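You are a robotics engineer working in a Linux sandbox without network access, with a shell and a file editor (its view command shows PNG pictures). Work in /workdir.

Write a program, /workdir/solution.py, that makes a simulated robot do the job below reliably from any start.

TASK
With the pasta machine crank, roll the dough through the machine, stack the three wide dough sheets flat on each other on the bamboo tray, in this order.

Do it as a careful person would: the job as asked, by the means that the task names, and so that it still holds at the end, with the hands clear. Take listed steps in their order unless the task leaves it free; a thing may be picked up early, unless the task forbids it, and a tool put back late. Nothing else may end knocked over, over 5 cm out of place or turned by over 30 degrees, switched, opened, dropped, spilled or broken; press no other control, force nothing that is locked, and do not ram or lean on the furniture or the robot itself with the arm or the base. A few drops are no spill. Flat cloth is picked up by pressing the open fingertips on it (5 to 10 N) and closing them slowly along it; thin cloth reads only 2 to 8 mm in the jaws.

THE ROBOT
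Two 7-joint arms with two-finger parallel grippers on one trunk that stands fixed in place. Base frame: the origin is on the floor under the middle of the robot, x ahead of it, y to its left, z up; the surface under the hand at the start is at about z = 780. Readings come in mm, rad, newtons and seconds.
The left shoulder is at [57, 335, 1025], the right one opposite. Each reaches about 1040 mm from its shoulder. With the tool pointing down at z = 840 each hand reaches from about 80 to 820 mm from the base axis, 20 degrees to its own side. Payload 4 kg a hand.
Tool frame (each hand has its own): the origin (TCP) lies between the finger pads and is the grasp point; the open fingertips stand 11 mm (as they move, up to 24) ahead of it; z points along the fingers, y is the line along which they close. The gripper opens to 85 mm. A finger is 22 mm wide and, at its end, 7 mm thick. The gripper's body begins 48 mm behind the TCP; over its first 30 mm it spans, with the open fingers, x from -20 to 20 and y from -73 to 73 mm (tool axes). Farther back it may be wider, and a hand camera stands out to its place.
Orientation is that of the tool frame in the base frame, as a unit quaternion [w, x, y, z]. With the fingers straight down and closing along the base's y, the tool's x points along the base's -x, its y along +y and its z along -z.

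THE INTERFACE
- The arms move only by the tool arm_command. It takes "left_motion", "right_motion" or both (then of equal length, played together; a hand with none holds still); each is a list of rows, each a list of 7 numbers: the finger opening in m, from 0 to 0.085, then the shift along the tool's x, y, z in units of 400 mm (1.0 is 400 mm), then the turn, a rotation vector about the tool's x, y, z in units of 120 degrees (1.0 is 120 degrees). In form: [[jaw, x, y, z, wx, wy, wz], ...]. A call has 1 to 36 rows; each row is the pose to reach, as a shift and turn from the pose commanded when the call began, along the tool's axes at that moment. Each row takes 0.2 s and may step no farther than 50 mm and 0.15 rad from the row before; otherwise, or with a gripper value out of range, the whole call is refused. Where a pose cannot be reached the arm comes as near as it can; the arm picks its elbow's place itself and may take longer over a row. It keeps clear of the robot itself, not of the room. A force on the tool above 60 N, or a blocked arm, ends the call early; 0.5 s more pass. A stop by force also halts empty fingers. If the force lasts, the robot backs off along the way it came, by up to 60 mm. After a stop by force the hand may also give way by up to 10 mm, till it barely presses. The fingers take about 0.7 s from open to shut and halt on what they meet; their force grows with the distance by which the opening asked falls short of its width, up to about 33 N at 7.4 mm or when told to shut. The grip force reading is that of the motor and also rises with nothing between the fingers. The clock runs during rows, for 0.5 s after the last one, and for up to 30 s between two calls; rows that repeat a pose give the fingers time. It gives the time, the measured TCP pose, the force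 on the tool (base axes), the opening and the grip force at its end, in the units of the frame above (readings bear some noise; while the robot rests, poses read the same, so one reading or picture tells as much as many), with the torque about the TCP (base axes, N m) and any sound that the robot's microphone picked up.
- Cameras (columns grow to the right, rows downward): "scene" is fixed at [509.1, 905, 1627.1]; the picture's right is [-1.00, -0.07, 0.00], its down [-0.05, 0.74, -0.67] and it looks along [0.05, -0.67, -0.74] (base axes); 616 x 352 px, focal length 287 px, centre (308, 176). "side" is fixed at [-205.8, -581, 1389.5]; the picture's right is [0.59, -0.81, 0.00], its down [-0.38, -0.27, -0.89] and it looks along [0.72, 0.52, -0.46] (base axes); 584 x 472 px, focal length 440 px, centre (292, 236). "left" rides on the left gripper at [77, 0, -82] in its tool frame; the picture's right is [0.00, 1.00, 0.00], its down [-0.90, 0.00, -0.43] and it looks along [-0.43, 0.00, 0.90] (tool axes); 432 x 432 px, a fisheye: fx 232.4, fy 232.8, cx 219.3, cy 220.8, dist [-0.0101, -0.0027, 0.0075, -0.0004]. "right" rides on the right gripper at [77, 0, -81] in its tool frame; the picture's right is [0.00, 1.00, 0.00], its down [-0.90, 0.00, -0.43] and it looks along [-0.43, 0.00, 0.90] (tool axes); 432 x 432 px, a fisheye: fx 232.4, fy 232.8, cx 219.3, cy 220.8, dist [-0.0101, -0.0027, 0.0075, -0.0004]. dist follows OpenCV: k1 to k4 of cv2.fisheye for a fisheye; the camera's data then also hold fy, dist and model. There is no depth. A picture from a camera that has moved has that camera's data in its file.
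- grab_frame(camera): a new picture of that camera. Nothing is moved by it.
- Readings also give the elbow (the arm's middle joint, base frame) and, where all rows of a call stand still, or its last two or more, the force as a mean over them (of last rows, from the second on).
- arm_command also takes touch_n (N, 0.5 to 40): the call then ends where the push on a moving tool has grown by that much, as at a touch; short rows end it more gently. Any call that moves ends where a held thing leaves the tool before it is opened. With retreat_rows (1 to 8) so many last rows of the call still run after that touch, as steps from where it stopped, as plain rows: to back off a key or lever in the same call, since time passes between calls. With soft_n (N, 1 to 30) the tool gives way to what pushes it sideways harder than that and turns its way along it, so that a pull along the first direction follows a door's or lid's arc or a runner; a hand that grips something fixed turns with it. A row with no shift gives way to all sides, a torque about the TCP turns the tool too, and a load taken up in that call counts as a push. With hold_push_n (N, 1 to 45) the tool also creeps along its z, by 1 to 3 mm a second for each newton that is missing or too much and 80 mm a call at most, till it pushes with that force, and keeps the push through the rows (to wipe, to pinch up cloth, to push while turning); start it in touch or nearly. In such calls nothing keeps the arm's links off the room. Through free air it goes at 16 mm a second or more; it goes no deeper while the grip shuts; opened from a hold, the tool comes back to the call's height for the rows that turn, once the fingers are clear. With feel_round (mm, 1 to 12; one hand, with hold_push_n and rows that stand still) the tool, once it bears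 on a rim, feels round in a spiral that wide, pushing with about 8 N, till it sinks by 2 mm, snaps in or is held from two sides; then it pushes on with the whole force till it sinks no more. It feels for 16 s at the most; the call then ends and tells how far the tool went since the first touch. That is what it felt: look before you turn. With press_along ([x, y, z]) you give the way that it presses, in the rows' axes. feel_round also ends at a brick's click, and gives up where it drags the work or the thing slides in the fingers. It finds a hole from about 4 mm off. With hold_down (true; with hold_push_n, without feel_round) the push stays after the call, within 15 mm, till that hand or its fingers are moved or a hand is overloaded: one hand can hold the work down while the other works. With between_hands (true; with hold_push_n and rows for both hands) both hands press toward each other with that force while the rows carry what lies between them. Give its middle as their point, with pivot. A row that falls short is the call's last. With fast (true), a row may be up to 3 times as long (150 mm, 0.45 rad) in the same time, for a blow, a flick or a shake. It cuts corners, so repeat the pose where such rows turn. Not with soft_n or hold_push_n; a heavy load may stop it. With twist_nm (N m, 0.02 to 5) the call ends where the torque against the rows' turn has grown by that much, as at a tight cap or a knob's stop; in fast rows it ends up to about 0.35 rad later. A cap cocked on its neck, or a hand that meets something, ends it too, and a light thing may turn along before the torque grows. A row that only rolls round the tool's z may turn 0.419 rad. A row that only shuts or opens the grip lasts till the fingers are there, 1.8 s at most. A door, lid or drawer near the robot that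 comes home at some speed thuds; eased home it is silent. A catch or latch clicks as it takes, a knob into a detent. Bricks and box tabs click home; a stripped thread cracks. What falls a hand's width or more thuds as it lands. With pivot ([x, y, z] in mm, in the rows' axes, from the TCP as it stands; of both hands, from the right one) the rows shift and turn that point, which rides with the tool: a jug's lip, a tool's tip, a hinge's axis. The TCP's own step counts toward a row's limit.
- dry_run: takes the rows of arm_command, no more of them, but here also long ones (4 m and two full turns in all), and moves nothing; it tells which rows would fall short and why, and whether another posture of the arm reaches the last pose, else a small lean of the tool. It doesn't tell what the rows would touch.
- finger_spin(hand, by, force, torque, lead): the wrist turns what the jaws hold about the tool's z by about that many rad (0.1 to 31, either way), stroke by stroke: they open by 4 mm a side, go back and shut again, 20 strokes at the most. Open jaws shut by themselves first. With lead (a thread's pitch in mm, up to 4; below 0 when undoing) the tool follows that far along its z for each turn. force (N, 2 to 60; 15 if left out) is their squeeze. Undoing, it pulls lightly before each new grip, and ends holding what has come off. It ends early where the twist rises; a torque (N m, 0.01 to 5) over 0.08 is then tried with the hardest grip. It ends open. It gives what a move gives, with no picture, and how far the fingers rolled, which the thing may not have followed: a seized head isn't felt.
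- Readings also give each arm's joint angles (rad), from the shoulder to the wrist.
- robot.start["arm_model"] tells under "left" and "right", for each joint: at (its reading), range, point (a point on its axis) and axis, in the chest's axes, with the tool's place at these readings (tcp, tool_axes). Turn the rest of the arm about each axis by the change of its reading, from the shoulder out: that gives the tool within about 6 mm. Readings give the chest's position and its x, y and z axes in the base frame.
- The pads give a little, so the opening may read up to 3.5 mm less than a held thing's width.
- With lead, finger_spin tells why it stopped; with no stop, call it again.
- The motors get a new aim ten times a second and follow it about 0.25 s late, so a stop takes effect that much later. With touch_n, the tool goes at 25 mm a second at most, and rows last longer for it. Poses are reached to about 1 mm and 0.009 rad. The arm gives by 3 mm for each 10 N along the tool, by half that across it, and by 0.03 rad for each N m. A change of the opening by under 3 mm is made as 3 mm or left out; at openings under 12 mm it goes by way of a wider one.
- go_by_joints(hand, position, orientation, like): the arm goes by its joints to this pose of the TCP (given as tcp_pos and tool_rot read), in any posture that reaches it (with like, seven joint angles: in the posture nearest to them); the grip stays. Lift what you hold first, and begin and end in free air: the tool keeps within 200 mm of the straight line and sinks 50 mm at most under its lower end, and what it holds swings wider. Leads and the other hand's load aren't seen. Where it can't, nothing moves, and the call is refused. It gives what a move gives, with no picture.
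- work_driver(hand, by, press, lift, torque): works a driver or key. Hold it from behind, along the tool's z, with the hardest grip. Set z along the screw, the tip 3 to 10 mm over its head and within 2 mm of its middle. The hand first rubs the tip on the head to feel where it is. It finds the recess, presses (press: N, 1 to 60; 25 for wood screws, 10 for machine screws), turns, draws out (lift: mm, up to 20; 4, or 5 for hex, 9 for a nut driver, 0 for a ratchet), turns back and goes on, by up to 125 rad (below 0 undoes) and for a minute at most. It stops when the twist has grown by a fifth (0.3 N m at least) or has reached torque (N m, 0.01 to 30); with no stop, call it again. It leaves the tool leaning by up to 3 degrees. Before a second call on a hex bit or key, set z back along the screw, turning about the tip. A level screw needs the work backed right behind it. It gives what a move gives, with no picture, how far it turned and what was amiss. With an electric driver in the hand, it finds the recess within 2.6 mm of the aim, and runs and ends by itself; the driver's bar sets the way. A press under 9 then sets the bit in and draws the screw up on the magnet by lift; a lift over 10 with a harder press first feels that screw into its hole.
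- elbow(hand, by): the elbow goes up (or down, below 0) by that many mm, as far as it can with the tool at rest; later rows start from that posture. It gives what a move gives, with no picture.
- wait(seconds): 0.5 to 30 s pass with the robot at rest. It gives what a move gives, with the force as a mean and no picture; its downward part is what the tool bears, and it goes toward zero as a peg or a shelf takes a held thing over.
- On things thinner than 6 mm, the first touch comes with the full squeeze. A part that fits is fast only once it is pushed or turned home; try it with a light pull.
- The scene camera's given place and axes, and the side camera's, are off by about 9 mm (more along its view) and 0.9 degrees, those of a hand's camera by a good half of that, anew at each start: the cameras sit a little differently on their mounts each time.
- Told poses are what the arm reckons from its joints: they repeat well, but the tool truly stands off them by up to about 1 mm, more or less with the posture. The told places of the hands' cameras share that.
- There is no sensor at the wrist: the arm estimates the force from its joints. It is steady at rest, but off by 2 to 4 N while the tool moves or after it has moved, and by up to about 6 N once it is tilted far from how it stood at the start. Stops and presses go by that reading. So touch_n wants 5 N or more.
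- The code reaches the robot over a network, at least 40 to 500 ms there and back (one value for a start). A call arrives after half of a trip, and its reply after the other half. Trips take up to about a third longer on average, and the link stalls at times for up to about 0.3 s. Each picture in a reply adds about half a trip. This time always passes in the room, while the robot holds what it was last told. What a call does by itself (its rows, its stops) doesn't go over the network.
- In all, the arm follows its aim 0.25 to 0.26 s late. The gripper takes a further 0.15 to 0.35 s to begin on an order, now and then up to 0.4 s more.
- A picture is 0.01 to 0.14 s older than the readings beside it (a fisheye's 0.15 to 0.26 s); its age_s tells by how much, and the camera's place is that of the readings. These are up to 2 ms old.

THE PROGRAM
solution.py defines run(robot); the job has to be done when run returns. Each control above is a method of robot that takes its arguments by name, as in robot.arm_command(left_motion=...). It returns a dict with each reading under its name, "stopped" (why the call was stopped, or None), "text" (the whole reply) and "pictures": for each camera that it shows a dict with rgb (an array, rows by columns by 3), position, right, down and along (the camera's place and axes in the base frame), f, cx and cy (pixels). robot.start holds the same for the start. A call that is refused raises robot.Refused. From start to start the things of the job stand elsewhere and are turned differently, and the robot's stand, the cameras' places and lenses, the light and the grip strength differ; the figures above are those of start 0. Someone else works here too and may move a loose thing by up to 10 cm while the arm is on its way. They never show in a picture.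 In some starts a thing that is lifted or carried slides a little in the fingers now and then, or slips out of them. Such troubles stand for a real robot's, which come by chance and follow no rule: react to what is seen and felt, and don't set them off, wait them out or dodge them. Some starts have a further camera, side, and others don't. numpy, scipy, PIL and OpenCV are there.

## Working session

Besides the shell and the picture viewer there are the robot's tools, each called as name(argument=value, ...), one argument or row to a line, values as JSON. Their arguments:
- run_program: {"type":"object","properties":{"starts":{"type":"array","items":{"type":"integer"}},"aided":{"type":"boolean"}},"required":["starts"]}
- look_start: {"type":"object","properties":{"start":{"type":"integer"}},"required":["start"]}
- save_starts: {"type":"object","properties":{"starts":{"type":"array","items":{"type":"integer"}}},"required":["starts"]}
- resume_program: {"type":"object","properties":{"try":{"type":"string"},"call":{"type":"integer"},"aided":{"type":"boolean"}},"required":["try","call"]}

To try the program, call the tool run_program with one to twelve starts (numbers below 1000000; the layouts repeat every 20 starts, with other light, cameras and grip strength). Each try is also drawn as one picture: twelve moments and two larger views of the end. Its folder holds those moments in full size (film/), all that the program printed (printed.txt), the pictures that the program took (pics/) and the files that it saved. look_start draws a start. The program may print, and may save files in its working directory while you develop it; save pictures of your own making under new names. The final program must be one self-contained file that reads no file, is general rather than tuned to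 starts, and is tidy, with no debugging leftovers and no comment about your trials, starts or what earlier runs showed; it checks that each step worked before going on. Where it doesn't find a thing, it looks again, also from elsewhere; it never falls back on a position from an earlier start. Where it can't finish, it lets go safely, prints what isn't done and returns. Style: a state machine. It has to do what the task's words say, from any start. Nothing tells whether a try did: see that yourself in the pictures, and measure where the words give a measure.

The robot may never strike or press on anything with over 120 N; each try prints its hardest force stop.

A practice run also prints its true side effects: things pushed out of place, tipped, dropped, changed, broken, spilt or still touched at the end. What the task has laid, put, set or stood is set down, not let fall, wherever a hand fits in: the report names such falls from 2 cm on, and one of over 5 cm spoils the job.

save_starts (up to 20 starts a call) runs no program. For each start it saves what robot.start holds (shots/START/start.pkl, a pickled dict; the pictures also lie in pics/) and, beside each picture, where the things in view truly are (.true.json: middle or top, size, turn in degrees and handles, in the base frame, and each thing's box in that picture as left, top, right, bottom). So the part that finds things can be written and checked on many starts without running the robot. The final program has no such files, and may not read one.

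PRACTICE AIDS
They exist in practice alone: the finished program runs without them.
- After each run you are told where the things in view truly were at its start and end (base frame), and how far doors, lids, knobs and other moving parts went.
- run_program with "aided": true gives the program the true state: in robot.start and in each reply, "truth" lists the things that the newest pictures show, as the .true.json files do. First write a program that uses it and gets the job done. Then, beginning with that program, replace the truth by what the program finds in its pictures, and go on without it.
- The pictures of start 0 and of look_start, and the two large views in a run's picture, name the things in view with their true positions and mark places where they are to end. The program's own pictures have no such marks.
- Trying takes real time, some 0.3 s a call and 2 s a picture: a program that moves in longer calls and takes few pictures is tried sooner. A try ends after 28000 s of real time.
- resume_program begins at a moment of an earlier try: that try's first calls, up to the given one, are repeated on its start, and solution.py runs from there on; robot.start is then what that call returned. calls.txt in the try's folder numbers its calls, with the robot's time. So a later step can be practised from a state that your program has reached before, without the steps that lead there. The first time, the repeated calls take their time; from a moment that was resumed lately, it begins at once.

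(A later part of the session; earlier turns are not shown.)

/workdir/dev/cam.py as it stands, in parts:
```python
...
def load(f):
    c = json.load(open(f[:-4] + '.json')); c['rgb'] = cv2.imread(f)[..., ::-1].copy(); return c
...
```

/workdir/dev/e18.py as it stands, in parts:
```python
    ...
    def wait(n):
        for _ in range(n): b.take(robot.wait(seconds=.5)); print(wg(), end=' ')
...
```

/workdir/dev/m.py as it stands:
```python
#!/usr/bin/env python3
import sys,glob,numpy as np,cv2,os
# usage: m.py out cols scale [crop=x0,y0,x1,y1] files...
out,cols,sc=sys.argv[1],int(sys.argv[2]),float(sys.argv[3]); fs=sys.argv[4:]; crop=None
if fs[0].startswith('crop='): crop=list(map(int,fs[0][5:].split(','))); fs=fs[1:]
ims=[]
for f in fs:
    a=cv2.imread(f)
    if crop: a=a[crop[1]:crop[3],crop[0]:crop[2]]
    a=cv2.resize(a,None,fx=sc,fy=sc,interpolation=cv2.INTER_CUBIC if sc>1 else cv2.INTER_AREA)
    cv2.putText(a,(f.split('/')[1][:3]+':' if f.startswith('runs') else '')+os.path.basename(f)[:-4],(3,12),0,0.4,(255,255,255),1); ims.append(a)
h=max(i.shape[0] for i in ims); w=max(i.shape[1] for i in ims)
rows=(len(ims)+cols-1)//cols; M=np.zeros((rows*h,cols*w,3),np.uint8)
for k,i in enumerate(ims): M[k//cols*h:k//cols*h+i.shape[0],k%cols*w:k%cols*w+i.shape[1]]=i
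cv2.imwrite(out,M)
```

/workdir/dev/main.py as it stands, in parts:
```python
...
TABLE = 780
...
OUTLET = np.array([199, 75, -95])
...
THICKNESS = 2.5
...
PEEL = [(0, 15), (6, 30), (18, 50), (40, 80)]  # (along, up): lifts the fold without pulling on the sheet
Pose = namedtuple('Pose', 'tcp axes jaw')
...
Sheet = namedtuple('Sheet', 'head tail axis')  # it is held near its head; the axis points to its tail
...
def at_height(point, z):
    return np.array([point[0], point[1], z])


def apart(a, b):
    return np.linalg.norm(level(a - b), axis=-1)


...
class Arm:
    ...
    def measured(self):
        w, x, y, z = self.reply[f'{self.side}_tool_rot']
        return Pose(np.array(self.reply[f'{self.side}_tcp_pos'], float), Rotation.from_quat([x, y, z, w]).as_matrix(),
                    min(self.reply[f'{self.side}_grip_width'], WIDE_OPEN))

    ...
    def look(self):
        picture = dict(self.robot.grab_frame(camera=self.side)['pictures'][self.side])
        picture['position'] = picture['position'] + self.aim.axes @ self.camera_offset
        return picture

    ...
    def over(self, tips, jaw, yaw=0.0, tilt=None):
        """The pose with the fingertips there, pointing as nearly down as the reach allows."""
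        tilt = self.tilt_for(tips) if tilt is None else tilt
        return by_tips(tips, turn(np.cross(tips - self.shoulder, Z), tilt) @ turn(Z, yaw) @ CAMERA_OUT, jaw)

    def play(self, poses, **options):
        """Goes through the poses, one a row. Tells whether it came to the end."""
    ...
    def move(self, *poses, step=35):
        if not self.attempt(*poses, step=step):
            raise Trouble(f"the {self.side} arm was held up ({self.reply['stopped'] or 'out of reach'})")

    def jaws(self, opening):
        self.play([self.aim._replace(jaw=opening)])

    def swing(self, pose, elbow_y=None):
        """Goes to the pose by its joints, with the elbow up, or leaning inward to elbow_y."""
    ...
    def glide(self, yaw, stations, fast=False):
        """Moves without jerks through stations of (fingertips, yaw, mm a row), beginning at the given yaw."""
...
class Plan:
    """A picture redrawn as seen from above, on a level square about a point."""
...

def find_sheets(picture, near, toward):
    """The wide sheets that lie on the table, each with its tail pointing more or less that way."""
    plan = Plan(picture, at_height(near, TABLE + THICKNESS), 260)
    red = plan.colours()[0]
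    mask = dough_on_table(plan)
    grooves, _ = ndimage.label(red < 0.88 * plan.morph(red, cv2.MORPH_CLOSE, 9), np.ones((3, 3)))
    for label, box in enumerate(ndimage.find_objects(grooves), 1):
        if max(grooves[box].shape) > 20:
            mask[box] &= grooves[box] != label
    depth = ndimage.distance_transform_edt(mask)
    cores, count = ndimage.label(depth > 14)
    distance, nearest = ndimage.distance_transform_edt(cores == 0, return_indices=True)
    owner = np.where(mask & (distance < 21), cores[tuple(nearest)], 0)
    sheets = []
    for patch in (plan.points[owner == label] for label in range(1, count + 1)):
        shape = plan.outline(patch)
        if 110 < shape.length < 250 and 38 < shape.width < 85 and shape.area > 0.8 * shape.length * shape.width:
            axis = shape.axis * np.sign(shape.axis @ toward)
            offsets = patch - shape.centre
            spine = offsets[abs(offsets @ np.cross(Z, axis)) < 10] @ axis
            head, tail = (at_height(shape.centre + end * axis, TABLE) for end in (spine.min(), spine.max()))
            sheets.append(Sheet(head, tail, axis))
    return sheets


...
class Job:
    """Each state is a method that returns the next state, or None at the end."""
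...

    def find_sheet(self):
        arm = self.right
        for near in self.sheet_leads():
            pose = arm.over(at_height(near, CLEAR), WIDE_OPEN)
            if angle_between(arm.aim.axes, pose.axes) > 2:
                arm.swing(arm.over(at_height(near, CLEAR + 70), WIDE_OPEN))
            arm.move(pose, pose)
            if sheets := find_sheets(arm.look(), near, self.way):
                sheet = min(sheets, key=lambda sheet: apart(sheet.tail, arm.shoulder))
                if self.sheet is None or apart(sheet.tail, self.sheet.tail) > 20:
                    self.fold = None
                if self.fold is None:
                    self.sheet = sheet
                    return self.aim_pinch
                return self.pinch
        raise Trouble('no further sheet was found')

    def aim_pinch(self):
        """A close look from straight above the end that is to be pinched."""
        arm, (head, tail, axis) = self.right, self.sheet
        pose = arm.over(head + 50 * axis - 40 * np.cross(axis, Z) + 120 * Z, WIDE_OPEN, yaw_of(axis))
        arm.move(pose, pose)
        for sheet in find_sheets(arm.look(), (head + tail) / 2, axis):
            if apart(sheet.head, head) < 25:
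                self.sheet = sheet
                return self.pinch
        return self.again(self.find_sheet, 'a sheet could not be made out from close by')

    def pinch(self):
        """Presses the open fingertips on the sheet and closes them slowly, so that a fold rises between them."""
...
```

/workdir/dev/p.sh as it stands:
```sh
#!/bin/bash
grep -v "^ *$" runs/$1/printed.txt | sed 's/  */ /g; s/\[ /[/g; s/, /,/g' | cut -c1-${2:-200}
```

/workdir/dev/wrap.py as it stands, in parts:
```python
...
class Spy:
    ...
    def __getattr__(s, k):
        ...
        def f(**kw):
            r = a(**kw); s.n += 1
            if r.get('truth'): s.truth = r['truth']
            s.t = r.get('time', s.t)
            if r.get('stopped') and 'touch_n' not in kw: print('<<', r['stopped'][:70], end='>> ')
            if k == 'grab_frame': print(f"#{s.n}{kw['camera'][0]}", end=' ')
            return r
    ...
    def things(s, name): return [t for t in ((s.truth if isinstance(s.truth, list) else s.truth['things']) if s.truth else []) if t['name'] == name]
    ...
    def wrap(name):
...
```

View /tmp/a.png

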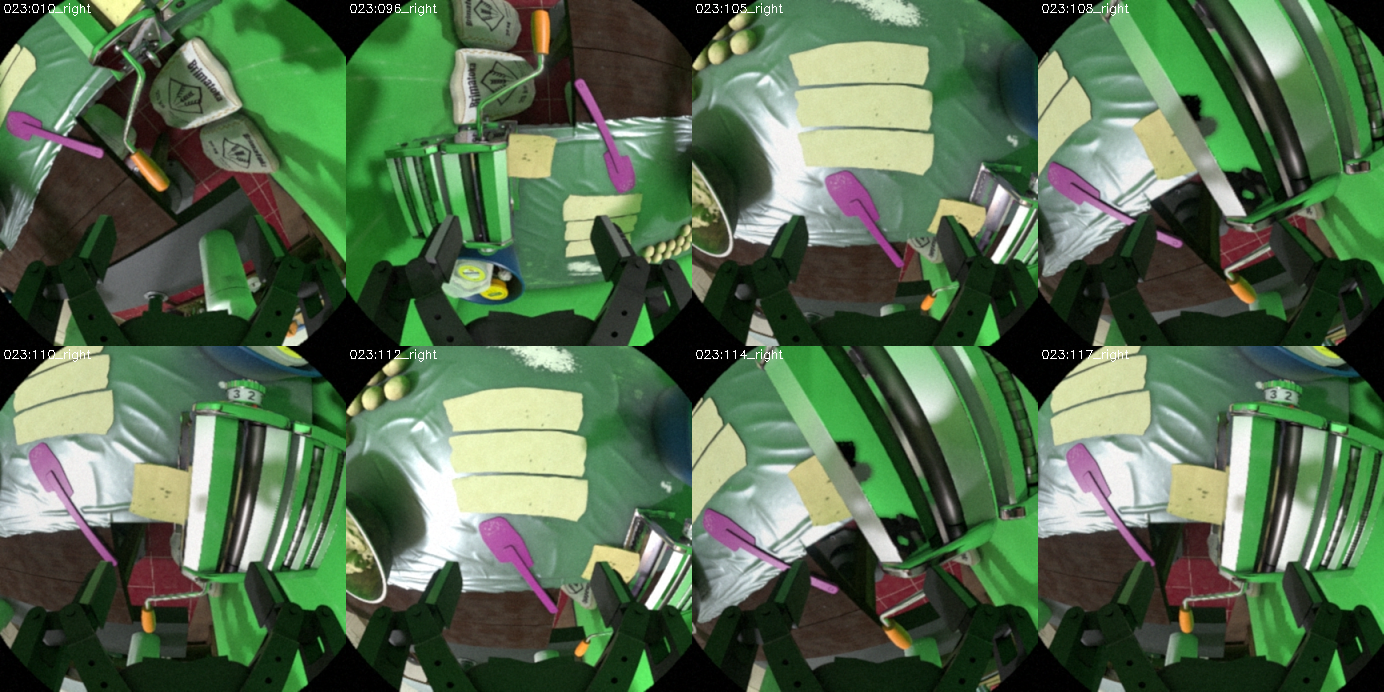

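```bash
cd /workdir && python3 - <<'EOF'
s=open('dev/main.py').read()
s=s.replace('''def find_sheets(picture, near, toward):
    """The wide sheets that lie on the table, each with its tail pointing more or less that way."""
    plan = Plan(picture, at_height(near, TABLE + THICKNESS), 260)
''','''def find_sheets(plan, toward):
    """The wide sheets that lie on the table, each with its tail pointing more or less that way."""
''')
s=s.replace("find_sheets(arm.look(), near, self.way)","self.sheets_about(near, self.way)").replace("find_sheets(arm.look(), (head + tail) / 2, axis)","self.sheets_about((head + tail) / 2, axis)")
s=s.replace('''    def find_sheet(self):
''','''    def sheets_about(self, near, toward):
        """Looks for sheets, leaving out the machine, the rolled dough and the tray."""
        plan = Plan(self.right.look(), at_height(near, TABLE + THICKNESS), 260)
        plan.rgb[((plan.points - self.hub) @ self.machine[:, 1] < OUTLET[1])
                 | (apart(plan.points, self.hub + self.machine @ OUTLET) < 70)
                 | ((plan.points - self.tray.corner) @ self.tray.axes > -45).all(axis=-1)] = 0
        return find_sheets(plan, toward)

    def find_sheet(self):
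''')
open('dev/main.py','w').write(s)
EOF
cat > dev/skip.py <<'EOF'

def SETUP(j):
    def skip(): j.rolled = True; return j.find_tray
    j.turn_crank = skip
EOF
cat dev/main.py dev/wrap.py dev/skip.py > solution.py
```

```text
(no output)
```

run_program(
  starts=[43,49,58,46],
  aided=true,
)

```text
start 43: the program ran to its end; ended at 299 s after 137 calls; force stops 0; side effects: none; picture: runs/024_start43/film.png
truly, at the start (base frame, mm): pasta machine crank middle [503.0, -445.0, 871.0], turned to -0.0 degrees (shut 0.0, open 360.0); flattened dough piece middle [532.0, -497.0, 901.0]; dough sheet middle [804.0, -226.0, 782.0]; dough sheet middle [740.0, -236.0, 782.0]; dough sheet middle [676.0, -235.0, 782.0]; bamboo tray middle [727.0, 509.0, 796.0], turned -92.0 degrees; purple spatula middle [522.0, -246.0, 784.0], turned -151.0 degrees; dough lump middle [616.0, 124.0, 827.0]; floury dough bowl middle [608.0, 108.0, 827.0], turned -90.0 degrees; plain roller middle [566.0, -498.0, 880.0], turned to -0.0 degrees (shut 0.0, open 360.0); thickness dial middle [668.0, -486.0, 880.0], turned to 45.0 degrees (shut 0.0, open 270.0); left wide noodle roller middle [563.0, -550.0, 887.0], turned to 0.0 degrees (shut 0.0, open 360.0); right wide noodle roller middle [562.0, -567.0, 887.0], turned to 0.0 degrees (shut 0.0, open 360.0); left fine noodle roller middle [561.0, -585.0, 887.0], turned to 0.0 degrees (shut 0.0, open 360.0); dough ball middle [797.0, 155.0, 797.0]; right fine noodle roller middle [560.0, -602.0, 887.0], turned to 0.0 degrees (shut 0.0, open 360.0)
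truly, at the end (base frame, mm): pasta machine crank middle [503.0, -445.0, 871.0], turned to -0.0 degrees (shut 0.0, open 360.0); flattened dough piece middle [532.0, -497.0, 901.0]; dough sheet middle [579.0, 440.0, 797.0]; dough sheet middle [748.0, -167.0, 791.0]; dough sheet middle [582.0, 446.0, 792.0]; bamboo tray middle [727.0, 509.0, 796.0], turned -92.0 degrees; dough lump middle [616.0, 124.0, 827.0]; floury dough bowl middle [608.0, 108.0, 827.0], turned -90.0 degrees; rolling pin middle [710.0, 785.0, 808.0], turned 0.0 degrees; dough ball middle [797.0, 155.0, 797.0]; dough ball middle [811.0, 107.0, 797.0]; steel mixing bowl middle [600.0, 975.0, 842.0], turned -90.0 degrees; dough ball middle [853.0, 161.0, 796.0]; dough ball middle [859.0, 104.0, 795.0]; rested dough strip middle [849.0, 364.0, 791.0], its own corners [[767.0, 385.0, 791.0], [765.0, 356.0, 791.0], [930.0, 344.0, 790.0], [932.0, 373.0, 791.0]], 100% lying open; dough ball middle [867.0, 59.0, 797.0]
truly, parts that move: pasta machine crank turns from 0 (shut) to 360 (open) degrees: -0 at the start, -0 to -0 on the way, -0 at the end; plain roller turns from 0 (shut) to 360 (open) degrees: -0 at the start, -0 to -0 on the way, -0 at the end; thickness dial turns from 0 (shut) to 270 (open) degrees: 45 at the start, 45 to 45 on the way, 45 at the end; left wide noodle roller turns from 0 (shut) to 360 (open) degrees: 0 at the start, 0 to 0 on the way, 0 at the end; right wide noodle roller turns from 0 (shut) to 360 (open) degrees: 0 at the start, 0 to 0 on the way, 0 at the end; left fine noodle roller turns from 0 (shut) to 360 (open) degrees: 0 at the start, 0 to 0 on the way, 0 at the end; right fine noodle roller turns from 0 (shut) to 360 (open) degrees: 0 at the start, 0 to 0 on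 the way, 0 at the end

start 49: the program ran to its end; ended at 264 s after 136 calls; force stops 0; side effects: none; picture: runs/024_start49/film.png
truly, at the start (base frame, mm): pasta machine crank middle [503.0, -395.0, 871.0], turned to -0.0 degrees (shut 0.0, open 360.0); flattened dough piece middle [532.0, -447.0, 901.0]; dough sheet middle [804.0, -176.0, 782.0]; dough sheet middle [740.0, -186.0, 782.0]; dough sheet middle [676.0, -185.0, 782.0]; bamboo tray middle [672.0, 536.0, 796.0], turned -86.0 degrees; floury dough bowl middle [608.0, 158.0, 827.0], turned -90.0 degrees; dough lump middle [616.0, 174.0, 827.0]; purple spatula middle [522.0, -196.0, 784.0], turned -151.0 degrees; plain roller middle [566.0, -448.0, 880.0], turned to -0.0 degrees (shut 0.0, open 360.0); thickness dial middle [668.0, -436.0, 880.0], turned to 45.0 degrees (shut 0.0, open 270.0)
truly, at the end (base frame, mm): pasta machine crank middle [503.0, -395.0, 871.0], turned to -0.0 degrees (shut 0.0, open 360.0); flattened dough piece middle [532.0, -447.0, 901.0]; dough sheet middle [515.0, 439.0, 802.0]; dough sheet middle [532.0, 441.0, 796.0]; dough sheet middle [525.0, 426.0, 794.0]; bamboo tray middle [672.0, 536.0, 796.0], turned -86.0 degrees; thickness dial middle [668.0, -436.0, 880.0], turned to 45.0 degrees (shut 0.0, open 270.0); pepper packet middle [813.0, -426.0, 820.0]; dried celery packet middle [771.0, -432.0, 807.0]; purple spatula middle [522.0, -196.0, 784.0], turned -151.0 degrees; baking powder lid middle [750.0, -485.0, 884.0], turned 100.0 degrees; margarine lid middle [865.0, -463.0, 866.0], turned -65.0 degrees; dough ball middle [864.0, 7.0, 795.0]; baking powder tub middle [750.0, -485.0, 835.0], turned 100.0 degrees; plain roller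 middle [566.0, -448.0, 880.0], turned to -0.0 degrees (shut 0.0, open 360.0); margarine tub middle [865.0, -463.0, 826.0], turned -65.0 degrees
truly, parts that move: pasta machine crank turns from 0 (shut) to 360 (open) degrees: -0 at the start, -0 to -0 on the way, -0 at the end; plain roller turns from 0 (shut) to 360 (open) degrees: -0 at the start, -0 to -0 on the way, -0 at the end; thickness dial turns from 0 (shut) to 270 (open) degrees: 45 at the start, 45 to 45 on the way, 45 at the end; right wide noodle roller turns from 0 (shut) to 360 (open) degrees: 0 at the start, 0 to 0 on the way, 0 at the end; left fine noodle roller turns from 0 (shut) to 360 (open) degrees: 0 at the start, 0 to 0 on the way, 0 at the end; right fine noodle roller turns from 0 (shut) to 360 (open) degrees: 0 at the start, 0 to 0 on the way, 0 at the end; left wide noodle roller turns from 0 (shut) to 360 (open) degrees: 0 at the start, 0 to 0 on the way, 0 at the end

start 58: the program ran to its end; ended at 224 s after 129 calls; force stops 0; side effects: none; picture: runs/024_start58/film.png
truly, at the start (base frame, mm): pasta machine crank middle [503.0, -595.0, 871.0], turned to -0.0 degrees (shut 0.0, open 360.0); flattened dough piece middle [532.0, -647.0, 901.0]; dough sheet middle [804.0, -376.0, 782.0]; dough sheet middle [740.0, -386.0, 782.0]; dough sheet middle [676.0, -385.0, 782.0]; bamboo tray middle [680.0, 353.0, 796.0], turned -87.0 degrees; dough lump middle [616.0, -26.0, 827.0]; purple spatula middle [522.0, -396.0, 784.0], turned -151.0 degrees; floury dough bowl middle [608.0, -42.0, 827.0], turned -90.0 degrees; plain roller middle [566.0, -648.0, 880.0], turned to -0.0 degrees (shut 0.0, open 360.0); thickness dial middle [668.0, -636.0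, 880.0], turned to 45.0 degrees (shut 0.0, open 270.0); left wide noodle roller middle [563.0, -700.0, 887.0], turned to 0.0 degrees (shut 0.0, open 360.0)
truly, at the end (base frame, mm): pasta machine crank middle [503.0, -595.0, 871.0], turned to -0.0 degrees (shut 0.0, open 360.0); flattened dough piece middle [532.0, -647.0, 901.0]; dough sheet middle [804.0, -376.0, 782.0]; dough sheet middle [741.0, -378.0, 784.0]; dough sheet middle [582.0, 312.0, 792.0]; bamboo tray middle [680.0, 353.0, 796.0], turned -87.0 degrees; floury dough bowl middle [608.0, -42.0, 827.0], turned -90.0 degrees; dough lump middle [616.0, -26.0, 827.0]; rolling pin middle [710.0, 635.0, 808.0], turned 0.0 degrees; purple spatula middle [522.0, -396.0, 784.0], turned -151.0 degrees; dough ball middle [811.0, -43.0, 797.0]; dough ball middle [797.0, 5.0, 797.0]; steel mixing bowl middle [600.0, 825.0, 842.0], turned -90.0 degrees; dough ball middle [862.0, -139.0, 795.0]; dough ball middle [867.0, -91.0, 797.0]; dough ball middle [864.0, -193.0, 795.0]
truly, parts that move: pasta machine crank turns from 0 (shut) to 360 (open) degrees: -0 at the start, -0 to -0 on the way, -0 at the end; plain roller turns from 0 (shut) to 360 (open) degrees: -0 at the start, -0 to -0 on the way, -0 at the end; thickness dial turns from 0 (shut) to 270 (open) degrees: 45 at the start, 45 to 45 on the way, 45 at the end; left wide noodle roller turns from 0 (shut) to 360 (open) degrees: 0 at the start, 0 to 0 on the way, 0 at the end; right wide noodle roller turns from 0 (shut) to 360 (open) degrees: 0 at the start, 0 to 0 on the way, 0 at the end; left fine noodle roller turns from 0 (shut) to 360 (open) degrees: 0 at the start, 0 to 0 on the way, 0 at the end; right fine noodle roller turns from 0 (shut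) to 360 (open) degrees: 0 at the start, 0 to 0 on the way, 0 at the end

start 46: the program ran to its end; ended at 251 s after 129 calls; force stops 0; side effects: none; picture: runs/024_start46/film.png
truly, at the start (base frame, mm): pasta machine crank middle [503.0, -495.0, 871.0], turned to -0.0 degrees (shut 0.0, open 360.0); flattened dough piece middle [532.0, -547.0, 901.0]; dough sheet middle [804.0, -276.0, 782.0]; dough sheet middle [740.0, -286.0, 782.0]; dough sheet middle [676.0, -285.0, 782.0]; bamboo tray middle [599.0, 461.0, 796.0], turned -89.0 degrees; purple spatula middle [522.0, -296.0, 784.0], turned -151.0 degrees; dough lump middle [616.0, 74.0, 827.0]; floury dough bowl middle [608.0, 58.0, 827.0], turned -90.0 degrees; plain roller middle [566.0, -548.0, 880.0], turned to -0.0 degrees (shut 0.0, open 360.0); rested dough strip middle [727.0, 322.0, 791.0], its own corners [[644.0, 339.0, 791.0], [644.0, 310.0, 791.0], [810.0, 305.0, 790.0], [810.0, 334.0, 791.0]], 100% lying open; thickness dial middle [668.0, -536.0, 880.0], turned to 45.0 degrees (shut 0.0, open 270.0); rested dough strip middle [738.0, 360.0, 791.0], its own corners [[663.0, 372.0, 790.0], [664.0, 347.0, 790.0], [812.0, 348.0, 790.0], [812.0, 373.0, 790.0]], 100% lying open; rested dough strip middle [722.0, 398.0, 791.0], its own corners [[633.0, 411.0, 790.0], [634.0, 380.0, 791.0], [811.0, 385.0, 791.0], [810.0, 416.0, 791.0]], 100% lying open; left wide noodle roller middle [563.0, -600.0, 887.0], turned to 0.0 degrees (shut 0.0, open 360.0); dough ball middle [797.0, 105.0, 797.0]
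truly, at the end (base frame, mm): pasta machine crank middle [503.0, -495.0, 871.0], turned to -0.0 degrees (shut 0.0, open 360.0); flattened dough piece middle [532.0, -547.0, 901.0]; dough sheet middle [469.0, 403.0, 800.0]; dough sheet middle [481.0, 409.0, 796.0]; dough sheet middle [494.0, 435.0, 793.0]; bamboo tray middle [599.0, 461.0, 796.0], turned -89.0 degrees; thickness dial middle [668.0, -536.0, 880.0], turned to 45.0 degrees (shut 0.0, open 270.0); pepper packet middle [813.0, -526.0, 820.0]; purple spatula middle [522.0, -296.0, 784.0], turned -151.0 degrees; baking powder lid middle [750.0, -585.0, 884.0], turned 100.0 degrees; margarine lid middle [865.0, -563.0, 866.0], turned -65.0 degrees; baking powder tub middle [750.0, -585.0, 835.0], turned 100.0 degrees; dough ball middle [864.0, -93.0, 795.0]; plain roller middle [566.0, -548.0, 880.0], turned to -0.0 degrees (shut 0.0, open 360.0); margarine tub middle [865.0, -563.0, 826.0], turned -65.0 degrees; blue plastic basin middle [814.0, -586.0, 829.0], turned -90.0 degrees
truly, parts that move: pasta machine crank turns from 0 (shut) to 360 (open) degrees: -0 at the start, -0 to -0 on the way, -0 at the end; plain roller turns from 0 (shut) to 360 (open) degrees: -0 at the start, -0 to -0 on the way, -0 at the end; thickness dial turns from 0 (shut) to 270 (open) degrees: 45 at the start, 45 to 45 on the way, 45 at the end; left wide noodle roller turns from 0 (shut) to 360 (open) degrees: 0 at the start, 0 to 0 on the way, 0 at the end; right wide noodle roller turns from 0 (shut) to 360 (open) degrees: 0 at the start, 0 to 0 on the way, 0 at the end; left fine noodle roller turns from 0 (shut) to 360 (open) degrees: 0 at the start, 0 to 0 on the way, 0 at the end; right fine noodle roller turns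 from 0 (shut) to 360 (open) degrees: 0 at the start, 0 to 0 on the way, 0 at the end
```

```bash
cd /workdir; for d in runs/024_*; do echo "== $d"; bash dev/p.sh ${d#runs/} 400 | sed 's/#[0-9]*[rls] //g'; done
```

```text
== runs/024_start43
piece1 hub [333.9 -458.4 880. ] spoke [6.5 79.2 -24.1] yaw -4.7 cam [1.7 -3.9 0. ]
hub [333.9 -458.4 880. ] [-0.0] t33.0 wall61
tray err [-7.2 9.4] tilt 30
pinch 6.1/1.1 [5.2]3.7/4.4 lift 3.1/3.2 carry 3.1/2.8 lay 2.7/2.8 lifted0 rel top18 [-31 -25 135 146] stack[174 62] che top11 [-33 -32 135 146] t113.6 wall325
pinch 6.5/0.7 [5.2]4.1/0.1 [3.6]2.4/6.8 lift 2.4/6.7 << stopped in row 7 (right hand): the held thing left the tool; the comma>> carry 85/0.1 pinch 5.1/1.5 [5.2]4.8/2.0 [3.6]2.7/5.2 lift 2.4/4.5 carry 2.4/4.4 lay 2.0/4.2 lifted0 rel top28 [-29 -19 121 139] stack[179 61] che top17 [-30 -17 121 139] t210.8 wall681
Not done: a sheet could not be made out from close by; only 2 of 3 sheets are stacked
== runs/024_start46
piece1 hub [337.6 -507.8 880. ] spoke [4.6 78.2 -27.5] yaw -3.4 cam [-7.1 5.8 0. ]
hub [337.6 -507.8 880. ] [-0.0] t28.6 wall57
tray err [-8.1 7.6] tilt 15
pinch 5.9/2.2 [5.2]3.2/4.9 << stopped in row 7 (right hand): the held thing left the tool; the comma>> lift 25.9/0.1 pinch 3.2/1.8 [5.2]5.9/1.6 [3.6]2.3/7.2 lift 2.3/6.9 carry 2.3/6.2 << stopped in row 8 (right hand): the held thing left the tool; the comma>> lay 4.3/0.1 lifted0 rel top23 [1 4 170 182] stack[190 61] che top11 [0 4 170 182] t118.1 wall390
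pinch 6.5/1.5 [5.2]5.2/2.3 [3.6]2.9/7.6 lift 2.3/6.1 carry 2.3/5.7 lay 2.3/5.3 lifted126 rel top28 [-30 -6 150 154] stack[208 61] che top13 [-32 -15 142 150] t174.0 wall601
pinch 5.9/1.5 [5.2]3.2/4.6 << stopped in row 6 (right hand): the held thing left the tool; the comma>> lift 25.9/0.1 pinch 5.6/1.2 [5.2]4.3/0.7 [3.6]2.3/8.0 lift 3.2/1.3 carry 3.2/2.0 lay 3.2/1.8 lifted0 rel top31 [-43 -25 131 142] stack[225 69] che top27 [-42 -25 131 142] t249.1 wall1068
The dough is rolled and the sheets are stacked.
== runs/024_start49
piece1 hub [335.6 -406.3 880. ] spoke [4.1 76. -33.1] yaw -3.1 cam [3.6 3.8 0. ]
hub [335.6 -406.3 880. ] [-0.0] t29.4 wall56
tray err [-12.4 -2. ] tilt 25
pinch 6.4/1.5 [5.2]3.3/6.3 << stopped in row 7 (right hand): the held thing left the tool; the comma>> lift 26.0/0.0 pinch 6.4/3.5 [5.2]3.5/8.1 lift 3.3/7.1 carry 3.3/6.9 lay 4.4/1.0 lifted487 rel top44 [-42 -7 26 74] lifted0 rel top26 [-12 5 15 80] stack[92 77] che top23 [-23 3 6 82] t132.0 wall620
pinch 6.4/1.0 [5.2]2.9/5.8 lift 4.4/0.8 carry 4.4/0.7 lay 4.4/0.4 lifted0 rel top26 [-17 -17 145 146] stack[185 72] che top17 [-17 -15 145 146] t187.6 wall806
pinch 7.3/1.1 [5.2]3.5/5.1 lift 3.3/3.4 carry 4.8/1.8 lay 4.8/1.8 lifted306 rel top78 [-41 -20 122 136] lifted418 rel top35 [-37 -28 114 129] lifted55 rel top34 [-30 -28 117 130] stack[194 72] che top32 [-32 -29 117 130] t261.3 wall1305
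Not done: sheet 1 does not lie flat and in line on the stack
== runs/024_start58
piece1 hub [338.6 -606.1 880. ] spoke [2.8 76.7 -31.5] yaw -2.1 cam [-1.3 -6.5 0. ]
hub [338.6 -606.1 880. ] [-0.0] t29.3 wall55
tray err [-8.9 9.4] tilt 7
pinch 5.6/1.3 [5.2]2.0/19.1 lift 25.9/0.1 pinch 5.6/1.7 [5.2]3.2/6.4 << stopped in row 7 (right hand): the held thing left the tool; the comma>> lift 25.9/0.0 pinch 5.2/1.1 [5.2]3.6/4.7 lift 3.2/4.2 carry 4.3/0.2 lay 4.3/0.2 lifted0 rel top27 [-31 -17 166 177] stack[191 55] che top13 [-33 -18 166 177] t145.9 wall497
Not done: a sheet could not be made out from close by; only 1 of 3 sheets are stacked
```

```bash
cd /workdir && R=($(ls runs/024_start58/pics/*_right.png)); L=($(ls runs/024_start43/pics/*_left.png)); M=($(ls runs/024_start46/pics/*_left.png)); N=($(ls runs/024_start49/pics/*_left.png)); S=($(ls runs/024_start43/pics/*_right.png)); python3 dev/m.py /tmp/a.png 4 0.8 ${R[9]} ${R[10]} ${R[11]} ${R[12]} ${L[3]} ${L[4]} ${L[5]} ${L[-1]} ${M[-1]} ${N[5]} ${N[-6]} ${S[11]}
```

```text
(no output)
```

View /tmp/a.png

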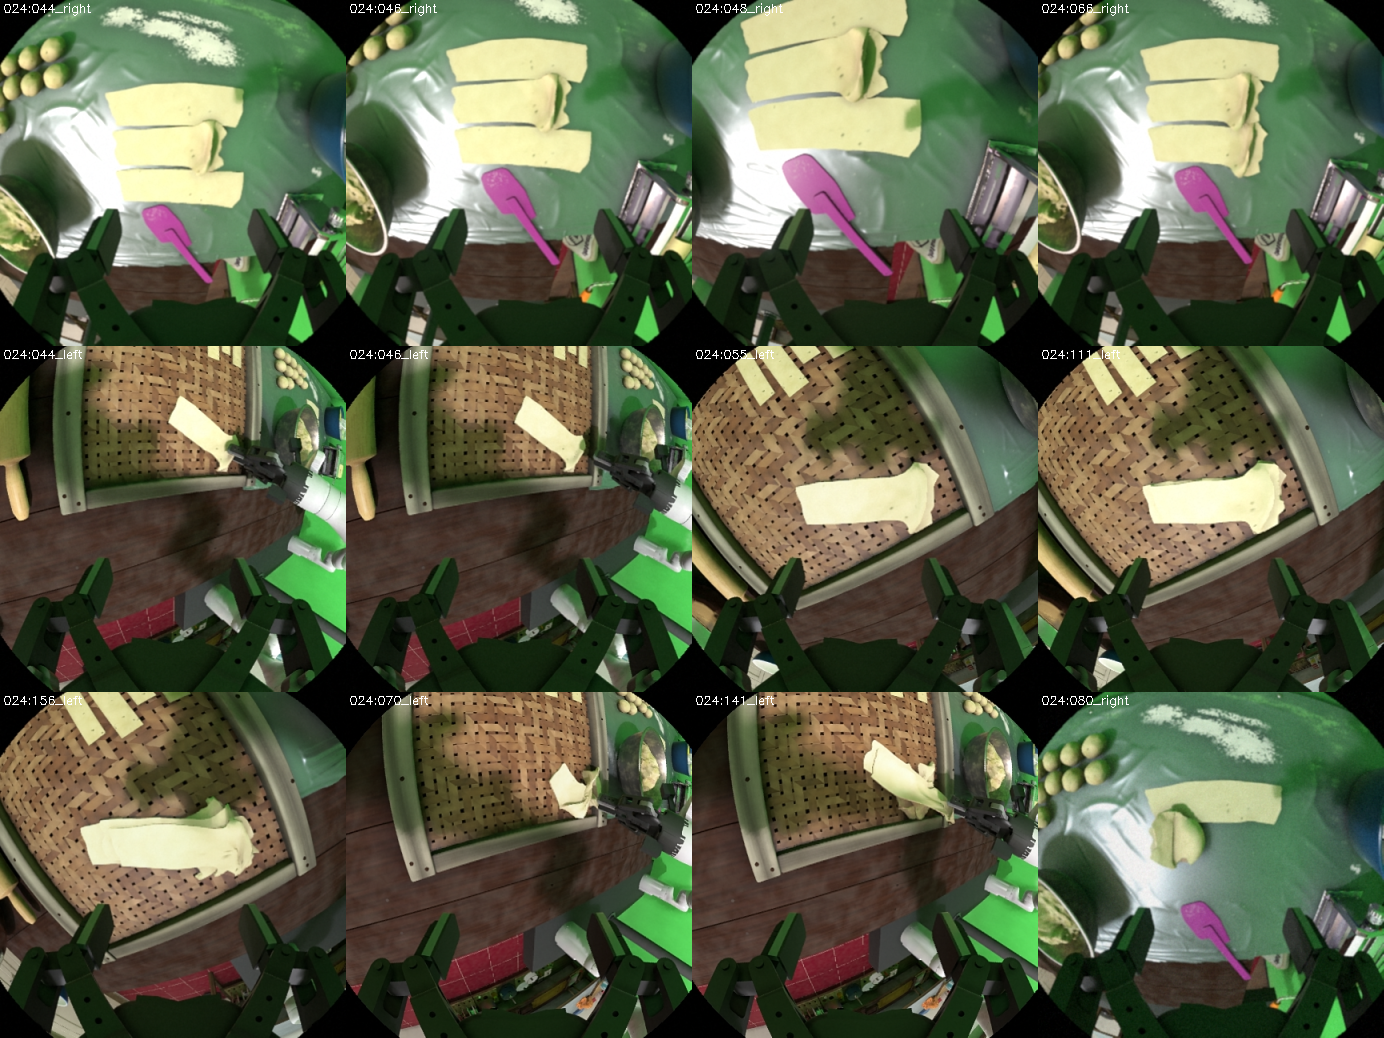

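```bash
cd /workdir
cat > dev/e19.py <<'EOF'

def run(robot):
    try: run_(robot)
    except Exception: print(traceback.format_exc()[-600:])
    print(' ' * 2500)
def run_(robot):
    robot = Spy(robot); j = Job(robot); a = j.right; Arm.jaws = _jaws
    n = int(robot.start['left_tcp_pos'][1]) % 6
    xs = sorted(t['centre'][0] for t in robot.things('dough sheet')); a.swing(a.over(np.array([600, -330, 1000.]), 85))
    wg = lambda: f'{a.measured.jaw}/{a.squeeze}'
    def pure(*gaps):
        for g in gaps: a.jaws(g + 6.5); a.jaws(g); print(f'[{g}]{wg()}', end=' ')
    def moving(*pairs):
        p = a.aim
        for wide, g in pairs:
            a.play([Pose(p.tcp + Z, p.axes, wide)] * 2); a.play([Pose(p.tcp - .5 * Z, p.axes, g)]); a.reply = robot.wait(seconds=.5); print(f'({g}){wg()}', end=' ')
    for sgn in (1, -1):
        for i in range(3):
            S = lambda: min(robot.things('dough sheet'), key=lambda t: abs(t['centre'][0] - xs[i]))
            c = np.array(S()['corners']); c = c[np.argsort(sgn * c[:, 1])]; ax = sgn * Y
            head = at_height(c[:2].mean(0) - 5 * ax, 780); j.sheet = Sheet(head, head + 190 * ax, ax); j.fold = None
            globals()['yaw_of'] = lambda d: 0.0
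            j.pinch(); v = n % 6; n += 1; print(f'\nV{v} {wg()}', end=' ')
            if v == 0: pure(5.2)
            if v == 1: pure(5.2); a.aim = a.aim._replace(jaw=4.0)
            if v == 2: moving((12, 5.8), (10, 4.8))
            if v == 3: pure(6.6, 5.6, 4.6)
            if v == 4: pure(6.0, 4.6, 3.6, 2.8)
            if v == 5: moving((12, 5.8), (10, 4.8)); a.aim = a.aim._replace(jaw=3.6)
            peel = [(j.fold + k * ax + z * Z, 0, 18) for k, z in PEEL]
            ok = a.glide(0, peel); print('|', wg(), end=' ')
            for k in range(5):
                if not ok or S()['top_z'] < 840: ok = False; print('LOST', end=' '); break
                p = a.aim; ok = a.play([p._replace(tcp=p.tcp + d * Z) for d in (2, 3, 2, 0)]); print(wg(), end=' ')
            a.glide(0, peel[2:0:-1] + ([(j.fold + 9 * Z, 0, 18)] if ok else []))
            a.jaws(24); a.move(a.over(j.fold + 55 * Z, 24), step=12)
            if S()['top_z'] > 822: print('STUCK'); return
EOF
sed -i "s/print('<<', r\['stopped'\]\[:70\], end='>> ')/print('<<', r['stopped'][11:17], r['stopped'].split(':')[-1][:32], end='>> ')/" dev/wrap.py
cat dev/main.py dev/wrap.py dev/e19.py > solution.py; python3 -c "
import pickle
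print([(i,int(pickle.load(open(f'shots/{i}/start.pkl','rb'))['left_tcp_pos'][1])%6) for i in range(20)])"
```

```text
[(0, 1), (1, 0), (2, 5), (3, 5), (4, 4), (5, 1), (6, 0), (7, 4), (8, 0), (9, 0), (10, 5), (11, 0), (12, 3), (13, 4), (14, 5), (15, 5), (16, 0), (17, 1), (18, 1), (19, 3)]
```

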